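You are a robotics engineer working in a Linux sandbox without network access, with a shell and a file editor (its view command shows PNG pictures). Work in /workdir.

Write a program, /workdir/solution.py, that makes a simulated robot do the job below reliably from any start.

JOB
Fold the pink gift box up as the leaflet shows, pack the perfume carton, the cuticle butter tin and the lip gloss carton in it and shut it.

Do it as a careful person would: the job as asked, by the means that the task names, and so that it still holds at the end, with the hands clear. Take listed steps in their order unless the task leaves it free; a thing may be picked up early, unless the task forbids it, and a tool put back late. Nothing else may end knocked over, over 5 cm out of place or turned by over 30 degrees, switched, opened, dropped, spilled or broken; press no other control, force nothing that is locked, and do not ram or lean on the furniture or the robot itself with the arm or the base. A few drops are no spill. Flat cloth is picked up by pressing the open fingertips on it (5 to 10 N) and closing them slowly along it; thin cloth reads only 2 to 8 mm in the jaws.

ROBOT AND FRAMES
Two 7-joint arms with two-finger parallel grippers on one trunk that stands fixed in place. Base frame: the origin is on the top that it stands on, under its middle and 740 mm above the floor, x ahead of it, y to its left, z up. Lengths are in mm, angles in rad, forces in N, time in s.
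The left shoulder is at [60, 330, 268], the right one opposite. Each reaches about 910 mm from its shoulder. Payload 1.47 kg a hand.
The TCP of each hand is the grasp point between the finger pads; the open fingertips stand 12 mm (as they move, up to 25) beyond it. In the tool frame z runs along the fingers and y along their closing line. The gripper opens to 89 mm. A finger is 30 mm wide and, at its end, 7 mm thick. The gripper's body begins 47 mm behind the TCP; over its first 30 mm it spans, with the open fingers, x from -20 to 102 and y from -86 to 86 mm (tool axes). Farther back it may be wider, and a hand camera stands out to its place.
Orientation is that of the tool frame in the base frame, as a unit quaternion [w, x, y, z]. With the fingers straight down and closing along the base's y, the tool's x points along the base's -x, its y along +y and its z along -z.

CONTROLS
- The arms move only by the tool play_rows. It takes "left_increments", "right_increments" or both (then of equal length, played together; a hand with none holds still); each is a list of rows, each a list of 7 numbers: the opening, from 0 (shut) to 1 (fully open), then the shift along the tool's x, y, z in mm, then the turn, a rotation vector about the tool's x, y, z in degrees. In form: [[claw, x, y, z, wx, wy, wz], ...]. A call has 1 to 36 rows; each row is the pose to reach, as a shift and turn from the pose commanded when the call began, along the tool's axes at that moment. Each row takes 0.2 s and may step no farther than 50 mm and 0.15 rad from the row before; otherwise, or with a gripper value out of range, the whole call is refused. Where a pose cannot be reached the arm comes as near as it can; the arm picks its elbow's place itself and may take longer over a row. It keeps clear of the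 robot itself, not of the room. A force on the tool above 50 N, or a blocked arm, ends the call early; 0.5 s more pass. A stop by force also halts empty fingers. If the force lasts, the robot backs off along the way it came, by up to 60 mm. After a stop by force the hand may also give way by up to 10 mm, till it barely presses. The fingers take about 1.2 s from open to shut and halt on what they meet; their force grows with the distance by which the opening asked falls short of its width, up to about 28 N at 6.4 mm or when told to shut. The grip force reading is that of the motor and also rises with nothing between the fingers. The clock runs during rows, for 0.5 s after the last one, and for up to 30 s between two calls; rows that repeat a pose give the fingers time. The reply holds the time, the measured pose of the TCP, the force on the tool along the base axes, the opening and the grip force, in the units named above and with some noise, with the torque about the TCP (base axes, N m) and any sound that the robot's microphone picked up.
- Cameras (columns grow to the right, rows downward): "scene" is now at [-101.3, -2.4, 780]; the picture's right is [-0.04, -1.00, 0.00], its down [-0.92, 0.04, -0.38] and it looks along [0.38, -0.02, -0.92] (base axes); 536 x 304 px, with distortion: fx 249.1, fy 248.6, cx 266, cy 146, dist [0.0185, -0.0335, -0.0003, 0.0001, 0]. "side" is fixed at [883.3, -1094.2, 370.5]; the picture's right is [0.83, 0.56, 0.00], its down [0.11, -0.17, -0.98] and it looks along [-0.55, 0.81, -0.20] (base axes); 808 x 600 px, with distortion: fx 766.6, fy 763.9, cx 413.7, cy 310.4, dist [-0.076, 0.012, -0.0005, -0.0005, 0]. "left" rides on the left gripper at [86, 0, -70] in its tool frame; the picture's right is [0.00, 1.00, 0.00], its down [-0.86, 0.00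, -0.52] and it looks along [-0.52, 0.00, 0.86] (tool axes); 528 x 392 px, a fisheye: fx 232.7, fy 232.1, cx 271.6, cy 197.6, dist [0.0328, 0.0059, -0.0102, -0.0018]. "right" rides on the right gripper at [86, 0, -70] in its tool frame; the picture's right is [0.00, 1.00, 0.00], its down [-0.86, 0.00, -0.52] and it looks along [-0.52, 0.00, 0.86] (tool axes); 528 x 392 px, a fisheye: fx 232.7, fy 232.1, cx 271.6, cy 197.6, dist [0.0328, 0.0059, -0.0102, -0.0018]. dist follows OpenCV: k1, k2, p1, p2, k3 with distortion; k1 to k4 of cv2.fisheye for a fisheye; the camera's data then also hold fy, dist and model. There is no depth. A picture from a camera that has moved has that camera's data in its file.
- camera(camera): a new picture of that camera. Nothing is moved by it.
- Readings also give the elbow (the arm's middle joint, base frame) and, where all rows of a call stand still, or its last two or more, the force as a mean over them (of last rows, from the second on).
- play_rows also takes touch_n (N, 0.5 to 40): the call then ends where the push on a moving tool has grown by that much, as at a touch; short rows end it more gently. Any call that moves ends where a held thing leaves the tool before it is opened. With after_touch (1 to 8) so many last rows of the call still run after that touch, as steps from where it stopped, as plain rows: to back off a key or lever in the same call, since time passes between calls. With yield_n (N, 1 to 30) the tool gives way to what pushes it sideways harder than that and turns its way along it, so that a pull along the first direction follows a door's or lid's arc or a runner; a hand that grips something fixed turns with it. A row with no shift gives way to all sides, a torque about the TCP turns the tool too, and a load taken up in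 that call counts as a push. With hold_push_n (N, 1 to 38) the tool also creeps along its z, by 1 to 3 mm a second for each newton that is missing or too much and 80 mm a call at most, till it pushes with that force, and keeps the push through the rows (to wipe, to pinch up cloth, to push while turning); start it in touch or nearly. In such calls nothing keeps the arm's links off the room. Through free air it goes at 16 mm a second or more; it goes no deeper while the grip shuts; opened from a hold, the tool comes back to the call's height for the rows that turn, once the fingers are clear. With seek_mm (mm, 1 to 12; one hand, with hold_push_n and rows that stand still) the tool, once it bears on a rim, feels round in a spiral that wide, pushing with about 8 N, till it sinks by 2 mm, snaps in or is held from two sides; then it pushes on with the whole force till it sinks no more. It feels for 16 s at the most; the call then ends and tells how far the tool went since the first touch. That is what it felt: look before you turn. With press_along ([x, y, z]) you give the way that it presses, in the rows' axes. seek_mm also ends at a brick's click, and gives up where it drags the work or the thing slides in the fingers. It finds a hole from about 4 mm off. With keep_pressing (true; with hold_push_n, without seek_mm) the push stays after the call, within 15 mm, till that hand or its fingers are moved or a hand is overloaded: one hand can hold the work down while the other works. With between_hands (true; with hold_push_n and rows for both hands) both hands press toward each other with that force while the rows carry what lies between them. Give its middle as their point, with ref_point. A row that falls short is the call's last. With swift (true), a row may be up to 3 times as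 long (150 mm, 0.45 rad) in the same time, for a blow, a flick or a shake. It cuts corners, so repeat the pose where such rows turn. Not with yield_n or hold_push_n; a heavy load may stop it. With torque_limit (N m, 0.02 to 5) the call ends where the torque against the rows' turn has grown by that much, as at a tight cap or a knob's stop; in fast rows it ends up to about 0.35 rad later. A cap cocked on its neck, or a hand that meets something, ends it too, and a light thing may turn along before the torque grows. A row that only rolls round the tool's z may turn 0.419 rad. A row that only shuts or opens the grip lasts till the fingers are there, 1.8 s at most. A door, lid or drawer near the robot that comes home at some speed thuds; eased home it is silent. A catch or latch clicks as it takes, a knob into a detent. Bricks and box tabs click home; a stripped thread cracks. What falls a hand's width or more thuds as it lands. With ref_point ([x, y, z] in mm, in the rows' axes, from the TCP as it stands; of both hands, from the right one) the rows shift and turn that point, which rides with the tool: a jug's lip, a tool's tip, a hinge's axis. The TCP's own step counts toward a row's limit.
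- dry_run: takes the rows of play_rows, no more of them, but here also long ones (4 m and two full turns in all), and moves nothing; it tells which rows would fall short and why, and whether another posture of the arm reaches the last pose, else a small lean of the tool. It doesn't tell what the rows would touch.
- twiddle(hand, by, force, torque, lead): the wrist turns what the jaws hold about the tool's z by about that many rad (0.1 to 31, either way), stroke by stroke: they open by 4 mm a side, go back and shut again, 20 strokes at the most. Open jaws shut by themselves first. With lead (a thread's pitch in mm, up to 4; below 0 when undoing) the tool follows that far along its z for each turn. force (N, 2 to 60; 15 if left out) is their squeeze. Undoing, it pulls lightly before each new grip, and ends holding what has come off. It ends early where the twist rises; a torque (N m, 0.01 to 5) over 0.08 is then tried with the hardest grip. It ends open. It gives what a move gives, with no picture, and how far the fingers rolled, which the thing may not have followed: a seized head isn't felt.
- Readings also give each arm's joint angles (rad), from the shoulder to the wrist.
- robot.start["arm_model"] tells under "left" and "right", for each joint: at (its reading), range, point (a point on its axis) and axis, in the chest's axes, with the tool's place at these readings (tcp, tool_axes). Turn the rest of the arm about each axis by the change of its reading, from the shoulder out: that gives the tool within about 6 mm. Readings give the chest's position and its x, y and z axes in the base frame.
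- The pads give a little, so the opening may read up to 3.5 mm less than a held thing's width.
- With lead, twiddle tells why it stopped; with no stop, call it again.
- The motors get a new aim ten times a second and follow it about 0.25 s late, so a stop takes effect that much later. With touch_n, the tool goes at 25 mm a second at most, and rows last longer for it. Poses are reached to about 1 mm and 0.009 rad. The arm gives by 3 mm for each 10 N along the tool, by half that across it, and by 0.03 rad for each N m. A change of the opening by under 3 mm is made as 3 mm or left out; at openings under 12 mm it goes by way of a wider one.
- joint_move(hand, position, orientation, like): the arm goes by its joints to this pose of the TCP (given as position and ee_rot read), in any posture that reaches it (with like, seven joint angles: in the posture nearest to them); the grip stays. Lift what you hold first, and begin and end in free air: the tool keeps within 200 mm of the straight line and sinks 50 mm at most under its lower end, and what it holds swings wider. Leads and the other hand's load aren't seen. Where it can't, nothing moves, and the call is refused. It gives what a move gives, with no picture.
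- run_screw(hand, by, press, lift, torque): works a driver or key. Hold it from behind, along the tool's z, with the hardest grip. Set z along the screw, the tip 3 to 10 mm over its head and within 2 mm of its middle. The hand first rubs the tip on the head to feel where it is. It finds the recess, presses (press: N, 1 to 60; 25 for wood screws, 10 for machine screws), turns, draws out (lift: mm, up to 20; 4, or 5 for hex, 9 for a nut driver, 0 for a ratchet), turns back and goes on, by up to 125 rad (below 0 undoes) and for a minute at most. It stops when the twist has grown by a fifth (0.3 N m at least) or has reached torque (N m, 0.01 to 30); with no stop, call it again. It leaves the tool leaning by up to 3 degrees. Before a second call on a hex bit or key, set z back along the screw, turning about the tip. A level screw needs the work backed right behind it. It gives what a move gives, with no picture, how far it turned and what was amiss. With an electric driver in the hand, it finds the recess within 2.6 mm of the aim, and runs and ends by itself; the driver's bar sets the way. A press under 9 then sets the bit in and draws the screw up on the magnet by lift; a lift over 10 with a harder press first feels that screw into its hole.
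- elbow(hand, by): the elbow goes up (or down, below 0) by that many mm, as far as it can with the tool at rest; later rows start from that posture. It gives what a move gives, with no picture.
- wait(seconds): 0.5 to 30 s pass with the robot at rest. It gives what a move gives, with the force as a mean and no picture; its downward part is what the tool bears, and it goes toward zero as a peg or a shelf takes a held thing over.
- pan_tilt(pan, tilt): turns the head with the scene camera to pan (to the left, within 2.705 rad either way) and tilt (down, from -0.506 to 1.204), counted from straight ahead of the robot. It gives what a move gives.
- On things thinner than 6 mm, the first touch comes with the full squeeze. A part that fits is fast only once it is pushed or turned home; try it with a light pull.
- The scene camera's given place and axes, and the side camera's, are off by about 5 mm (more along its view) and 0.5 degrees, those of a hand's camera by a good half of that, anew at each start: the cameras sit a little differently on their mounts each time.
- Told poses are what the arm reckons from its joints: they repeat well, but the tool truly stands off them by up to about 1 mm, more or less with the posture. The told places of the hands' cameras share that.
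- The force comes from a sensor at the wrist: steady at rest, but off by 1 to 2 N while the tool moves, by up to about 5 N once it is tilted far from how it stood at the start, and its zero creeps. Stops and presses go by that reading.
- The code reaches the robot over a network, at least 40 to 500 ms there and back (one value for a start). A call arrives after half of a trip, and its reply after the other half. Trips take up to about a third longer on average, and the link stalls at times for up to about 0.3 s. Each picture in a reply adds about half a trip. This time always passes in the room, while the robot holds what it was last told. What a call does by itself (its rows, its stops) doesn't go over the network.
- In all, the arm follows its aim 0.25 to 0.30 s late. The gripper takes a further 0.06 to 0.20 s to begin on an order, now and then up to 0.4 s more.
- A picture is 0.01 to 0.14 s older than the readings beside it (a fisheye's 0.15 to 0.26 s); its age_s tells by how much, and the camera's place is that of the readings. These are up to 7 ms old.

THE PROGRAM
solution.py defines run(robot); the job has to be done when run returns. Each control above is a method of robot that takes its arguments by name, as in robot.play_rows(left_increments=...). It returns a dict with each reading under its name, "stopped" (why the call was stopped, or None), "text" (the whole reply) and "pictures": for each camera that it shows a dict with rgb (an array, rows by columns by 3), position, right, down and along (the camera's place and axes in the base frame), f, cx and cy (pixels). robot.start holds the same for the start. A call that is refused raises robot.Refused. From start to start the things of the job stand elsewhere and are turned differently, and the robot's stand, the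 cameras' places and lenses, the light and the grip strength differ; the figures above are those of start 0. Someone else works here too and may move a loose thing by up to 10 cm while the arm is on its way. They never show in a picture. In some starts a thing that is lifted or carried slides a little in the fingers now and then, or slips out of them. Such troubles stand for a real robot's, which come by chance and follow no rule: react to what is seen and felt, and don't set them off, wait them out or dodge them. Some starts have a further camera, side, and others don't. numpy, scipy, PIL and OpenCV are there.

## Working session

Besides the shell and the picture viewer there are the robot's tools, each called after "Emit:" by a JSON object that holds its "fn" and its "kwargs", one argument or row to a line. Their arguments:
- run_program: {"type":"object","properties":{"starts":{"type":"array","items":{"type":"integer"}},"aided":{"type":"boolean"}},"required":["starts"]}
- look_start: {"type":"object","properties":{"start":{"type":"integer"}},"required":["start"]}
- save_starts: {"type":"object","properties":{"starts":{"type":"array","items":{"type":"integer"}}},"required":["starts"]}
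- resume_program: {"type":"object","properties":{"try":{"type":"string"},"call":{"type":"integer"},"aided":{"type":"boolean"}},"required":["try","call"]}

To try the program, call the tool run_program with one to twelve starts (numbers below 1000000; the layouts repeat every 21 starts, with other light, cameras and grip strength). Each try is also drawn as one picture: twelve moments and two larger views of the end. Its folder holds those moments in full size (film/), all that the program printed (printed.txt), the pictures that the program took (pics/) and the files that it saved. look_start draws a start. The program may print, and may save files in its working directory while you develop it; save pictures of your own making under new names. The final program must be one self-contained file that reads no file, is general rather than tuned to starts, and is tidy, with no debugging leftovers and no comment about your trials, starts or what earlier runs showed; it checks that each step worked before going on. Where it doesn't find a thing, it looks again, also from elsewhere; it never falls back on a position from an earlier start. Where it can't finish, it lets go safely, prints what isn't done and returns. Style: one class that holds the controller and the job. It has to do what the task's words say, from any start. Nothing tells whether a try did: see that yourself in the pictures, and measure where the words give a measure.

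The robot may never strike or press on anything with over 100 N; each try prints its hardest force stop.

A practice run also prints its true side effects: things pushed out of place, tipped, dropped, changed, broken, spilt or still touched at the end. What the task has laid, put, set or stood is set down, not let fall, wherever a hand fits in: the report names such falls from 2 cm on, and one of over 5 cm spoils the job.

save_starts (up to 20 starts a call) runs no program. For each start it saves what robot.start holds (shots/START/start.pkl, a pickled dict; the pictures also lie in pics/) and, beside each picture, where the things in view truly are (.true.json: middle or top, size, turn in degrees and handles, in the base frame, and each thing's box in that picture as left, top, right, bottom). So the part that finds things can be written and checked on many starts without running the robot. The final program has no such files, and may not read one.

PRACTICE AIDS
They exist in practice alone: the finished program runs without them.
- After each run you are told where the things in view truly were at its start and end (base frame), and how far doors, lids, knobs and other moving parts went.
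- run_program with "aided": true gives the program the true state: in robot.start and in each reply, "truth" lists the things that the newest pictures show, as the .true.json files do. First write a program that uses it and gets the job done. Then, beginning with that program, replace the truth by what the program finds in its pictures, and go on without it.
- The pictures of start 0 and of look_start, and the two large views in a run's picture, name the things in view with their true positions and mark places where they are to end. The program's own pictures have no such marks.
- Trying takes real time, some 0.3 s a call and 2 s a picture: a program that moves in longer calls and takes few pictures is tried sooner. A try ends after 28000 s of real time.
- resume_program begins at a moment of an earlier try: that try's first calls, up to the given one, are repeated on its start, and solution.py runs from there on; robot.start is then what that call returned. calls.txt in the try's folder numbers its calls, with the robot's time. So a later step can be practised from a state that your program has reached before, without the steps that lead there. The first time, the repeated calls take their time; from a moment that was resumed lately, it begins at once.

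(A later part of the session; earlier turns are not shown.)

View /workdir/v/a.png

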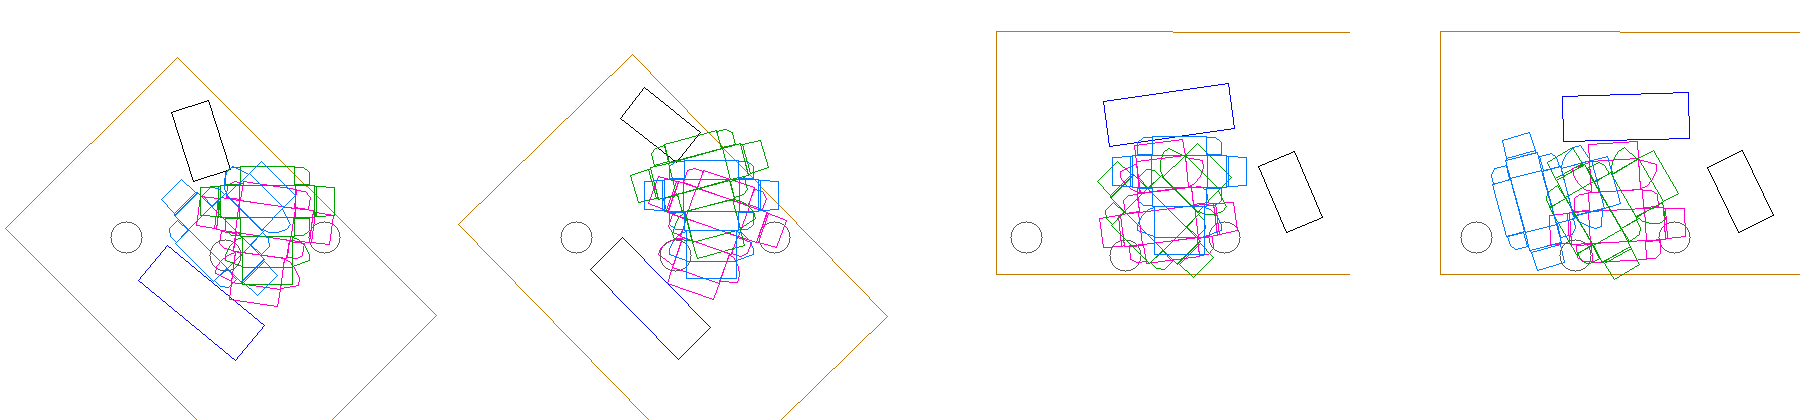

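```bash
cd /workdir && ls && wc -l src/*.py job.py aid.py
```

```text
__pycache__
aid.py
build.py
cam.py
clash.py
dev.py
dry.py
ed.py
fitk.py
jl.py
job.py
kin.py
lay.py
lg.sh
mkenv.py
mont.py
offline.py
ops.py
pics
pv.py
runs
shots
solution.py
src
start0
t.py
tab.py
topv.py
v
vis.py
why.py
   217 src/a_base.py
   187 src/a_bb_vision.py
    22 src/a_c_class.py
   144 src/b_move.py
   280 src/c_plan.py
   300 src/d_see.py
   589 src/e_job.py
  1739 job.py
    70 aid.py
  3548 total
```

```bash
cd /workdir && cat src/e_job.py
```

```text
    # ---- Ways of touching the card

    @staticmethod
    def at_edge(hinge, out, radius, angle, lag=0., lean=0., kink=0.):
        """Shut fingers with their narrow side behind a flap's edge, and their tips `lag` past that edge."""
        out = np.array([*out, 0.])
        edge = np.array([*hinge, CARD / 2]) + radius * (out * cos(angle) + Z * sin(angle))
        slope = min(lean, 90 - angle - kink)
        point = edge - lag * (out * sin(slope) + Z * cos(slope)) + (out * sin(angle) - Z * cos(angle)) * CARD / 2
        point[2] = max(point[2], 2.5 + 30 * sin(lean))
        return tip_at(point, aim(out, out * lean), x=-15)

    def behind(self, panel, spot, R, folds):
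        """Shut fingers against the outer face of a panel, at a spot (u, v) of the flat blank."""
        turned, shift = panel_frames({**self.folds, **folds})[panel]
        normal = np.clip(-4 * R.T @ turned[:, 2], -1, 1)
        return tip_at(turned @ [*spot, 0] + shift, R, x=-15 * normal[0], y=-11 * normal[1])

    def prepare(self, ways, shapes=()):
        """Bring the box to a place where one of the ways can be done. Returns that way and the working hand."""
        flat, planner = self.folds['front'] < 60, None
        for attempt in range(30 if flat else 6):
            (cost,), (choice,) = self.rate(ways, shapes, self.place[None])
            self.note('plan', cost, choice[1], self.place, choice[0].get('tag'))
            limit = cost - .6 - attempt * (.05 if flat else .4)
            if limit < .2:
                return choice
            planner = planner or (self.slide_plan(ways, shapes) if flat else functools.partial(self.carry_plan, ways, shapes))
            move = planner(limit)
            if move is None:
                break
            move()
            self.look()
        if move or cost > CEILING:
            raise Blocked('the box does not come to a place where the hands can work on it')
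        return choice

    def carry(self, hand, hold, path):
        """Slide the box by its front wall along a path of places."""
        self.travel(hand, placed(backed(hold, 50), path[0]), [placed(hold, place) for place in path])
        self.confirm(hand)
        self.take_wall(hand, hold)
        self.move(hand, *(placed(hold._replace(o=0), place) for place in path[1:]), step=20, rest=1)
        self.place = path[-1]
        self.grip(hand, hold.o)
        self.withdraw(hand, 50)

    def drag(self, spots, shift, twist):
        """Press the open fingertips on one of the spots of the flat blank, and shift or twist it. It lags behind."""
        parts, options = np.linspace(0, 1, 5), []
        for hand, spot, roll in itertools.product(HANDS, spots, range(0, 360, 180 if twist else 45)):
            ways, turns = ((parts - (1 - share) / 2) / share for share in (DRAG_SHARE, TWIST_SHARE))
            places = spread(spot[None], self.place) + np.outer(ways, shift) + np.outer(self.place[2] + roll + turns * twist, Z)
            poses = placed(tip_at(Z * CARD, aim(X), OPEN), places)
            cost = self.stroke_cost(hand, poses) + shortfall(np.minimum(*self.margins(poses.p)).min(), 60, 15)
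            cost += np.linalg.norm(poses.p[0] - self.goal[hand].p) / 2000 + (1 - poses.R[0, :, 0] @ self.goal[hand].R[:, 0]) / 10
            options.append((cost, hand, spot, [Pose(p, R, OPEN) for p, R in zip(poses.p, poses.R)]))
        cost, hand, spot, poses = min(options, key=lambda option: option[0])
        self.note('plan', 'drag', cost, hand, spot, shift, twist)
        self.travel(hand, shifted(poses[0], Z * 60), poses)
        self.move(hand, shifted(poses[0], Z * 10), rest=1)
        self.touch(hand, -Z * 18)
        self.move(hand, self.goal[hand], rest=3, hold_push_n=10)
        self.place = slid(self.place, spot, shift, twist)
        self.move(hand, *(shifted(pose, self.goal[hand].p - poses[0].p) for pose in poses[1:]), step=7, hold_push_n=10)
        self.withdraw(hand, 150)

    def confirm(self, hand):
        """Check from where a hand is that nobody has moved the box since the last look."""
        state = self.box_state()
        fit = self.fit([self.view(hand)], BLANK, box_frames, 'pink', state, np.r_[3, 3, 1.5, np.full(len(CREASES), 1.5)])
        self.note('confirm', hand, fit)
        if fit.count > 20 and (fit.share < .3 or np.linalg.norm((fit.state - state)[:3] * [1, 1, 2]) > 7):
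            raise Blocked('the box is not where it was')

    def take_places(self, hand, start, hold, force=0):
        """Bring one hand to where its work starts. The other one presses on the box with `force`, or else grips it."""
        holder = OTHER[hand]
        above = {hand: placed(start, self.place), holder: placed(backed(hold, 75), self.place)}
        first = max(HANDS, key=lambda h: self.route(h, above[h], above[OTHER[h]])[1] + .5 * (h == holder))
        self.travel(first, above[first], [placed(hold, self.place)] * (first == holder))
        self.busy.add(first)
        if first == hand:
            self.travel(holder, above[holder])
        self.confirm(holder)
        if force:
            self.follow(holder, [backed(shifted(hold, Z * 14), 20), shifted(hold, Z * 14)], rest=1)
            self.press(holder, force)
        else:
            self.take_wall(holder, hold)
        if first == holder:
            self.travel(hand, above[hand])
        self.busy.discard(hand)

    def take_wall(self, hand, hold):
        self.follow(hand, [backed(hold, 42)])
        self.ease(hand, hold)
        self.grip(hand, 0)
        self.busy.add(hand)

    def ease(self, hand, *poses):
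        """Go through poses of the box frame where nothing should be in the way."""
        if self.follow(hand, poses, step=12, touch_n=7):
            raise Blocked(f'something is in the way of the {hand} hand')

    def let_up(self, hand):
        if self.reading[hand + '_gripper_force'] > 15 and self.measured(hand).o > 1:
            self.grip(hand, 34)
        self.settle(hand)
        self.withdraw(hand)

    def lift_edge(self, hand, hinge, out, radius, top, push):
        """Raise a flat flap by friction: push on its edge and swing the fingertip up round its crease.

        Returns whether the flap is still felt at the top of the swing.
        """
        outward = turn(Z, self.place[2]) @ [*out, 0]
        self.follow(hand, [shifted(self.at_edge(hinge, out, radius + 7, 0), Z * 3)], rest=2)
        zero = self.force(hand)
        self.touch(hand, -Z * 12, 2)
        level, give = self.goal[hand], self.give(hand)
        wanted = outward * (push + 1) + Z * 3
        self.move(hand, shifted(level, -outward * 7 - Z * .5), shifted(level, -outward * 7 - .7 * give @ wanted),
                  step=5, rest=1)
        self.load(hand, wanted, zero)
        start = shifted(self.goal[hand], give @ (Z * 3 + outward * push))
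        rays = [outward * cos(angle) + Z * sin(angle) for angle in np.linspace(0, top, 7)[1:]]
        self.move(hand, *(shifted(start, (ray - outward) * radius - give @ ray * push) for ray in rays), rest=2)
        return (self.force(hand) - zero) @ outward > 2.5

    # ---- The steps of the leaflet

    def fold_front(self):
        ways = []
        for side, camera in itertools.product((1, -1), (X, -X)):
            sweep = [self.at_edge((-side * 30, -54), -Y[:2], 61, angle, 15) for angle in range(14, 151, 8)]
            flick = self.at_edge((side * 50, -54), -Y[:2], 70, 0)
            ways.append(dict(side=side, sweep=sweep, work=[flick, sweep[0], sweep[9], sweep[-1]], tag=(side, camera),
                             hold=tip_at((side * 58, 22, CARD), aim(camera, (side * 22, 8)))))
        way, hand = self.prepare(ways, [{'front': 90}])
        self.take_places(hand, shifted(way['work'][0], Z * 50), way['hold'], 25)
        flat = self.folds['front'] < 10
        self.expect({'front': (86, 10), **{('front ear', side): (-8, 8) for side in (1, -1)}})
        if flat and not self.lift_edge(hand, (way['side'] * 50, -54), -Y[:2], 63, 42, 11):
            raise Blocked('the front wall slipped off the fingertip')
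        clear = shifted(self.at_edge((way['side'] * 50, -54), -Y[:2], 78, 0), Z * 3)
        sweep = way['sweep']
        self.follow(hand, [shifted(clear, Z * 35), clear, shifted(sweep[0], -Y * 14), *sweep], rest=1)
        self.note('pushed')
        self.wait(8)
        self.follow(hand, [*sweep[:8:-1], shifted(sweep[9], -Y * 25), shifted(sweep[9], -Y * 25 + Z * 50)])
        self.let_up(OTHER[hand])

    def lift_tuck(self):
        ways = [dict(u=u, work=[self.at_edge((u, 221.4), Y[:2], 63, angle) for angle in (0, 50)], tag=(u, camera, lean),
                     hold=tip_at((u, 168, CARD), aim(camera, (lean, -18))))
                for u in (-45, 45) for camera in (X, -X, -Y) for lean in (-15, 15)]
        way, hand = self.prepare(ways)
        self.take_places(hand, shifted(way['work'][0], Z * 50), way['hold'], 25)
        self.expect({'tuck': (24, 10)})
        self.lift_edge(hand, (way['u'], 221.4), Y[:2], 56.6, 52, 11)
        self.wait(3)
        self.follow(hand, [shifted(way['work'][1], Y * 35), shifted(way['work'][1], Y * 35 + Z * 30)])
        self.let_up(OTHER[hand])

    def fold_back(self):
        """Swing the back wall up by the tuck flap's edge, then push it on over by the lid."""
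        ways = []
        for side, u, (spot, lean) in itertools.product((1, -1), (0, 55), ((155, 25), (203, 6))):
            hinge = (side * u, 54)
            up = [self.at_edge(hinge, Y[:2], 218, angle, 16, np.interp(angle, (20, 70), (25, 0)), 22)
                  for angle in range(6, 115, 6)]
            over = [self.at_edge(hinge, Y[:2], np.interp(angle, (90, 125, 144), (167, 135, 120)), angle, 28,
                                 np.interp(angle, (55, 105), (25, 0))) for angle in range(42, 145, 6)]
            ways.append(dict(work=[shifted(up[0], Y * 16), *up, *over], up=up, over=over, tag=(side, u, spot),
                             hold=tip_at((side * spot, 0, CARD), aim(side * X, (side * lean, 0)), OPEN)))
        way, hand = self.prepare(ways, [{'back': 45}, {'back': 90}, {'back': 135}])
        up, over = way['up'], way['over']
        self.take_places(hand, shifted(way['work'][0], Z * 50), way['hold'], 22)
        low = self.folds['back'] < 50
        self.expect({'back': (80, 10), 'lid': (0, 8), 'tuck': (None, 8),
                     **{(part, side): (None, 6) for part in ('back ear', 'wing') for side in (1, -1)}})
        if low:
            self.follow(hand, [way['work'][0], *up], step=25)
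            self.note('up')
            self.wait(5)
            self.follow(hand, [*up[:7:-1], shifted(up[7], Y * 15)], step=25)
        self.follow(hand, over, step=25)
        self.note('over')
        self.wait(8)
        self.follow(hand, [*over[:4:-1], shifted(over[5], Y * 20 + Z * 10), shifted(over[5], Y * 20 + Z * 90)], step=25)
        self.let_up(OTHER[hand])

    @staticmethod
    def far_holds(side):
        """Grips on the front wall, away from one side."""
        return [tip_at((-side * 50, -54, 34), aim(-side * X, (-side * lean, 0)), 34.) for lean in (5, 17)]

    def fold_ear(self, side, wall):
        """Turn an ear in, past square, so that it springs back to nearly square. `wall` is -1 in front, 1 behind."""
        ear = ('back ear' if wall > 0 else 'front ear', side)
        R = aim((side, -.36), (side * 42, -24)) if wall > 0 else aim(side * X, (side * 20, 0))
        sweep = [self.behind(ear, (side * 123, wall * (86 if wall > 0 else 80)), R, {ear: angle})
                 for angle in np.linspace(self.folds[ear] - 27, 144, 13)]
        sweep[0] = shifted(sweep[0], [side * 6, 8 * (wall > 0), 0])
        entry = shifted(sweep[0], [side * 45, 0, 30])
        back = [pose for pose in sweep[::-1] if side * (pose.p + pose.R[:, 2] * 25)[0] < 118][:6]
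        way, hand = self.prepare([dict(work=[entry, *sweep], hold=hold) for hold in self.far_holds(side)])
        self.take_places(hand, entry, way['hold'])
        self.expect({ear: (82, 10), PANELS[ear][0]: (None, 6), **({('wing', side): (None, 8), 'lid': (None, 4)} if wall > 0 else {})})
        self.ease(hand, sweep[0])
        self.follow(hand, sweep[1:], step=20)
        self.note('ear')
        self.wait(8)
        self.follow(hand, back, step=20)
        self.withdraw(hand, 70)
        self.let_up(OTHER[hand])

    def lift_side(self, side):
        """Bend the end of a side flap up, so that a finger can get under it."""
        out = side * X[:2]
        work = [self.at_edge((side * 160, -12), out, radius, angle) for radius, angle in ((72, 0), (65, 60))]
        way, hand = self.prepare([dict(work=work, hold=hold) for hold in self.far_holds(side)])
        self.take_places(hand, shifted(work[0], Z * 50), way['hold'])
        self.expect({('outer', side): (None, 4), ('top', side): (3, 3), ('inner', side): (25, 10)})
        self.lift_edge(hand, (side * 160, -12), out, 65, 60, 8)
        self.wait(4)
        self.follow(hand, [shifted(work[1], side * X * 45), shifted(work[1], side * X * 45 + Z * 40)], step=25)
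        self.let_up(OTHER[hand])

    def tip_lid_back(self):
        """Bend the lid back, so that it leaves room over the box."""
        ways = []
        for side in (1, -1):
            sweep = [self.at_edge((side * 55, 54), -Y[:2], 154, angle, 16) for angle in range(58, 131, 8)]
            sweep = [shifted(pose, Z * 63) for pose in sweep]
            ways += [dict(work=[shifted(sweep[0], Z * 60), *sweep], hold=hold) for hold in self.far_holds(side)]
        way, hand = self.prepare(ways, [{'lid': -40}])
        self.take_places(hand, way['work'][0], way['hold'])
        self.expect({'lid': (-14, 10), 'tuck': (None, 6)})
        self.follow(hand, way['work'][1:], step=25)
        self.note('lid')
        self.wait(6)
        self.follow(hand, way['work'][::-1], step=30)
        self.let_up(OTHER[hand])

    @staticmethod
    def over_side(side, u, z, lean, opening=0.):
        """The hand across a side wall, leaning outward, with the edge of its inner finger's pad at (u, z)."""
        R = aim(-Y, (side * lean, -11))
        return tip_at((side * u, -10, z), R, opening, y=-np.sign(side * R[0, 1]) * opening / 2)

    def raising(self, side):
        """Poses in which shut fingers get under a side flap and swing it upright."""
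        keys, outer, top, inner = [], *(self.folds[part, side] for part in ('outer', 'top', 'inner'))
        curl = max(top + inner, 48)
        for angle in np.linspace(outer, 78, 7):
            turned, shift = panel_frames({('outer', side): angle, ('top', side): top, ('inner', side): curl - top})['inner', side]
            u, _, z = turned @ [side * 181, 0, -6] + shift
            keys.append((side * u, z, np.clip(95 - angle - curl, 18, 44)))
        keys[:0] = [(keys[0][0] + out, max(keys[0][1] - 20, 9) + up, keys[0][2]) for out, up in ((70, 40), (70, 0), (22, 0))]
        return [self.over_side(side, *key) for key in keys + [(91, 81, 18), (87, 76, 15)]]

    def rolling(self, side, outer):
        """Poses in which one finger stands the outer wall up and the other one rolls the inner wall down behind it."""
< truncated lines 266-319 >
...ing'], self.local(self.measured(hand).p + self.measured(hand).R[:, 2] * reach(0), self.place))
        if not 6.5 < self.measured(hand).o < 13:
            raise Blocked('the side walls did not close over the ears')
        self.move(hand, *[self.goal[hand]._replace(o=opening) for opening in (13, 13, 13, 20)], rest=1)
        self.note('open')
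        self.move(hand, backed(self.goal[hand], 70), step=20)
        ridge = self.over_side(side, 88.5, 76, 0)
        self.follow(hand, [ridge], rest=5)
        self.note('above')
        self.press(hand, 28)
        self.note('pressed')
        if self.clicks > clicks:
            self.lock(side)
        self.withdraw(hand, 70)
        self.let_up(OTHER[hand])

    def lock(self, side):
        """Note that a side's tabs have clicked home, which holds its walls and ears square."""
        self.locked.add(side)
        for name, angle in ((('outer', side), 92), (('top', side), 92), (('inner', side), 86), (('front ear', side), 90),
                            (('back ear', side), 90), ('front', 89), ('back', 89)):
            self.folds[name], self.doubts[name] = angle, 2

    @staticmethod
    def grasp(present, pitch, tilt=0):
        """The hand on a present, in a frame under its middle with x along its length."""
        return tip_at((0, 0, 3.5 + 15 * sin(pitch)), aim(X, (pitch, tilt)), present.width)

    def way_in(self, present, pitch, side):
        """Poses of the box frame that take a present down into the box, the camera toward the front."""
        grasp, tip, poses = self.grasp(present, pitch), max(pitch - 21, 0), []
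        for u, v, height, tilt, twist in present.way:
            R = turn(Y, -tilt * np.sign(u) * side) @ turn(Z, twist * side - 90) @ turn(Y, -tip)
            height += CARD + present.width / 2 * sin(tilt) + present.length / 2 * sin(tip)
            poses.append(Pose([side * u, v, height] + R @ grasp.p, R @ grasp.R, 0))
        return poses

    def pick_plan(self, name, hand, pitch):
        """Cost of the best grip of one hand on a present, and that grip in the present's frame."""
        present, place = PRESENTS[name], self.presents[name]
        inside = self.lies_within(name, 0)
        options = [placed(shifted(self.grasp(present, pitch, tilt), Z * 4)._replace(o=present.width + 16), (0, 0, by))
                   for by in range(0, 360, 15 if present.length == present.width else 180) for tilt in (0, -13, 13)[:1 + 2 * inside]]
        grips = self.stack([placed(option, place) for option in options])
        cost, balls = self.arm_cost(hand, grips, tray=False)
        cost = np.maximum(cost, self.arm_cost(hand, backed(grips, 100))[0])
        if inside:
            cost += shortfall(self.gap(balls, self.card(0)), 0, 5)
        fingers = grips.p[:, None] + grid((-15, 0, 15), np.array([-1, 1]) * (present.width / 2 + 14)) @ np.swapaxes(grips.R, 1, 2)
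        for other in set(self.presents) - {name}:
            beyond = abs(self.local(fingers, self.presents[other])[..., :2]) - np.array(PRESENTS[other][:2]) / 2
            cost += shortfall(beyond.max(-1).min(-1), 8, 8)
        return cost.min(), options[cost.argmin()]

    def pick_up(self, name, hand, grip, then):
        """Check from just above a present that it is still there, feel for what it lies on, grip it and lift it."""
        planned = self.presents[name]
        self.travel(hand, placed(backed(grip, 100), planned), [placed(grip, planned), *then])
        if not self.sight(name, self.view(hand), planned, 15):
            raise Blocked(f'the {name} is not where it was')
        grip = placed(grip, np.r_[self.presents[name][:2], planned[2] + wrap(2 * (self.presents[name][2] - planned[2])) / 2])
        self.move(hand, backed(grip, 35), rest=1)
        if not self.move(hand, grip, shifted(grip, -Z * 12), step=3, touch_n=3) or self.goal[hand].p[2] > grip.p[2] + 6:
            raise Blocked(f'the fingers did not come down beside the {name}')
        self.move(hand, shifted(self.goal[hand], Z * 3.5), rest=1)
        self.picked = (hand, self.goal[hand])
        self.busy.add(hand)
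        self.grip(hand, 0)
        self.note('grip', self.reading[hand + '_opening'], self.picked[1].p - grip.p)
        self.move(hand, shifted(self.goal[hand], Z * 15), shifted(backed(self.goal[hand], 40), Z * 15), step=15, rest=2)
        self.check_grip(hand)

    def check_grip(self, hand):
        if self.measured(hand).o < 10:
            self.picked = None
            raise Blocked('the present is not between the fingers')

    def set_down(self, hand):
        """Lower the present until it is borne, and let go of it."""
        self.move(hand, shifted(self.goal[hand], -Z * 16), step=1.5, touch_n=3)
        self.note('down', self.local(self.goal[hand].p, self.place), self.reading[hand + '_opening'])
        self.grip(hand, self.measured(hand).o + 6)
        self.picked = None
        self.withdraw(hand, 90)

    def pack(self, name):
        present, ways = PRESENTS[name], []
        for pitch, side in itertools.product((12, 21, 30), self.packing_sides):
            extra = {hand: self.pick_plan(name, hand, pitch)[0] + pitch / 100 for hand in HANDS}
            work = [pose._replace(o=present.width) for pose in self.way_in(present, pitch, side)]
            ways.append(dict(work=work, extra=extra, pitch=pitch, side=side, tag=(pitch, side, extra)))
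        way, hand = self.prepare(ways) if not self.lies_within(name, 0) else self.rate(ways, (), self.place[None])[1][0]
        poses = self.way_in(present, way['pitch'], way['side'])
        self.pick_up(name, hand, self.pick_plan(name, hand, way['pitch'])[1], [placed(pose, self.place) for pose in poses])
        self.travel(hand, placed(poses[0], self.place))
        self.check_grip(hand)
        self.confirm(hand)
        # A touch well down in the box is the floor or another present. Higher up, it is the rim.
        if self.follow(hand, poses[1:], step=12, touch_n=7) and self.goal[hand].p[2] > poses[-1].p[2] + 32:
            raise Blocked(f'the {name} does not go into the box')
        self.packing_sides = (way['side'],)
        self.presents[name] = np.r_[spread(np.array([[way['side'] * present.way[-1][0], present.way[-1][1], 0]]), self.place)[0, :2],
                                    self.place[2] + 90]
        self.set_down(hand)

    def lies_within(self, name, margin):
        """Whether a present is in the box, so far from the front and the side walls."""
        outline = self.local(rim(present_shape(PRESENTS[name])[0], lying()(self.presents[name])), self.place)
        return abs(outline[:, 0]).max() < 89 - margin and -56 + margin < outline[:, 1].min() and outline[:, 1].max() < 62

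    def crease_tuck(self):
        """Press the tuck flap's edge down toward the lid's hinge, so that the flap folds and the lid stays."""
        ways = []
        for side, camera in itertools.product((1, -1), (-Y, Y)):
            sweep = []
            for angle in np.linspace(self.folds['tuck'], 146, 12):
                lid = np.interp(angle, (self.folds['tuck'], 90), (self.folds['lid'], -20))
                turned, shift = panel_frames({**self.folds, 'lid': lid, 'tuck': angle})['tuck']
                edge, face = np.array([(0, 278, 1.5), (0, 261.4, 0)]) @ turned.T + shift
                sweep.append(tip_at((side * 45, edge[1] + 1.6, max(edge[2], face[2]) + .5), aim(camera)))
            ways += [dict(work=[shifted(sweep[0], Z * 25), *sweep], hold=hold) for hold in self.far_holds(side)]
        way, hand = self.prepare(ways, [{'lid': -30}])
        self.take_places(hand, way['work'][0], way['hold'])
        self.expect({'tuck': (88, 10), 'lid': (None, 8)})
        self.follow(hand, way['work'][1:], step=12)
        self.note('tuck')
        self.wait(8)
        self.follow(hand, way['work'][:2:-1], step=30)
        self.let_up(OTHER[hand])

    def fold_wing(self, side):
        """Turn a wing of the lid in as far as it goes, so that it springs back to nearly square."""
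        wing, sweep = ('wing', side), []
        for angle in np.linspace(self.folds[wing] - 28, 156, 13):
            part = np.clip((angle - 10) / 134, 0, 1)
            R = aim((side, -.6 * part), (side * (40 - 10 * part), 18 - 43 * part))
            sweep.append(self.behind(wing, (side * 120, 158), R, {wing: angle}))
        entry = shifted(sweep[0], [side * 30, 15, 40])
        way, hand = self.prepare([dict(work=[entry, *sweep], hold=hold) for hold in self.far_holds(side)])
        self.take_places(hand, entry, way['hold'])
        self.expect({wing: (89, 10), 'lid': (None, 5), 'tuck': (None, 5)})
        self.ease(hand, sweep[0])
        self.follow(hand, sweep[1:], step=20)
        self.note('wing')
        self.wait(8)
        self.follow(hand, sweep[:4:-1], step=20)
        self.withdraw(hand, 70)
        self.let_up(OTHER[hand])

    def shut_lid(self):
        """Straddle the lid's upper crease: one finger brings the lid down and the other steers the tuck flap in."""
        keys = ((self.folds['lid'] - 7, 18, 78), (0, 20, 78), (18, 20, 78), (30, 20, 76), (36, 21, 66), (42, 26, (92, 32)),
                (46, 30, (102, 34)), (50, 34, (110, 36)), (54, 38, (111, 38)), (58, 42, (110, 38)), (62, 42, (108, 35)),
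                (66, 42, (104, 30)), (71, 39, 54), (76, 34, 58), (83, 26, 60), (91, 16, 60))
        ways = []
        for side in (1, -1):
            sweep = []
            for lid, behind, tuck in keys:
                steered = isinstance(tuck, tuple)
                frames = panel_frames({**self.folds, 'back': 90, 'lid': lid, 'tuck': tuck[0] if steered else 88})
                rear = frames['lid'][0] @ [-side * 15, 221.4 - behind, 0] + frames['lid'][1]
                front = frames['tuck'][0] @ [-side * 15, 221.4 + tuck[1], 0] + frames['tuck'][1] if steered else rear - Y * tuck
                across = rear - front
                R = aim(-side * X, (0, -np.degrees(np.arctan2(across[2], across[1]))))
                sweep.append(tip_at((rear + front) / 2, R, np.linalg.norm(across)))
            ways += [dict(work=[shifted(sweep[0], Z * 45), *sweep], tag=(side, v),
                          hold=tip_at((side * 102, v, 62.5), aim(side * X, (side * 25, 0)))) for v in (-10,)]
        way, hand = self.prepare(ways)
        self.take_places(hand, way['work'][0], way['hold'], 20)
        self.expect({'lid': (90, 10), 'tuck': (90, 8), **{('wing', side): (None, 5) for side in (1, -1)}})
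        self.ease(hand, way['work'][1])
        for k, pose in enumerate(way['work'][2:]):
            self.follow(hand, [pose], step=8, rest=1)
            self.note('shut', keys[k + 1][0], self.reading[hand + '_gripper_force'])
        self.wait(4)
        self.withdraw(hand, 50)
        self.note('released')
        self.let_up(OTHER[hand])

    def press_lid(self):
        """Press the lid's front edge home."""
        way, hand = self.prepare([dict(work=[tip_at((0, -38, 100), aim(camera)), tip_at((0, -38, 62), aim(camera))])
                                  for camera in (X, -X, Y, -Y)])
        self.travel(hand, placed(shifted(way['work'][0], Z * 20), self.place))
        self.confirm(hand)
        self.expect({'lid': (91, 8)})
        self.follow(hand, way['work'], step=8, touch_n=12)
        self.move(hand, self.goal[hand], rest=8, hold_push_n=12)
        self.note('pressed', self.measured(hand).p[2] - reach(0))
        self.withdraw(hand, 70)

    # ---- The job

    def let_go(self):
        """Bring both hands clear, the one that holds the box last. A present in the hand goes back where it lay."""
        if self.picked:
            hand, pose = self.picked
            with contextlib.suppress(Blocked):
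                self.withdraw(hand, 50)
                self.busy.add(hand)
                self.travel(hand, shifted(backed(pose, 40), Z * 25)._replace(o=0))
                self.move(hand, shifted(pose, Z * 8)._replace(o=0), step=12, touch_n=5)
                self.set_down(hand)
        for hand in sorted(HANDS, key=lambda hand: hand in self.busy):
            with contextlib.suppress(Blocked):
                if self.measured(hand).p[2] < 230:
                    self.let_up(hand)
        self.busy.clear()

    def ensure(self, what, done, step, *arguments):
        """Do a step, and look, until it is done."""
        self.shunned = []
        for _ in range(5):
            if done():
                return
            self.note('step', what)
            try:
                step(*arguments)
            except Blocked as trouble:
                print(f'Trying again to {what}: {trouble}')
                self.shunned.append(self.place)
                self.let_go()
            self.look()
        if not done():
            raise Failed(f'could not {what}')

    def bend(self, what, crease, angle, step, *arguments):
        self.ensure(what, lambda: self.folds[crease] > angle, step, *arguments)

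    def fold_tray(self):
        self.bend('fold the front wall up', 'front', 74, self.fold_front)
        self.bend('bend the tuck flap', 'tuck', 14, self.lift_tuck)
        self.bend('fold the back wall up', 'back', 72, self.fold_back)
        for side, (wall, ear) in itertools.product((1, -1), ((-1, 'front ear'), (1, 'back ear'))):
            self.bend(f'turn a {ear} in', (ear, side), 68, self.fold_ear, side, wall)
        for side in (-1, 1):
            self.ensure('bend a side flap', lambda: sum(self.folds[part, side] for part in ('outer', 'top', 'inner')) > 18,
                        self.lift_side, side)
            self.ensure('roll a side wall in', lambda: side in self.locked, self.roll_side, side)
            self.ensure('tip the lid back', lambda: self.folds['lid'] < -7, self.tip_lid_back)

    def pack_presents(self):
        def packed(name):
            self.locate(name)
            return self.lies_within(name, 8)  # The lid's flaps need room along the walls.
        for name in PRESENTS:
            self.ensure(f'pack the {name}', functools.partial(packed, name), self.pack, name)

    def fold_lid(self):
        self.bend('fold the tuck flap', 'tuck', 76, self.crease_tuck)
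        for side in (1, -1):
            self.bend('fold a wing of the lid', ('wing', side), 82, self.fold_wing, side)
        self.bend('bring the lid down', 'lid', 66, self.shut_lid)
        self.bend('press the lid home', 'lid', 87, self.press_lid)

    def work(self):
        stages = [('find the things', self.survey), ('fold the box up', self.fold_tray),
                  ('pack the presents', self.pack_presents), ('shut the box', self.fold_lid)]
        try:
            while stages:
                stages[0][1]()
                stages.pop(0)
        except (Failed, Blocked) as trouble:
            print(f'Stopped: {trouble}. Not done: {", ".join(what for what, _ in stages)}.')
            self.let_go()
        else:
            print('The box is folded, packed and shut.')


def run(robot):
    Packer(robot).work()
```

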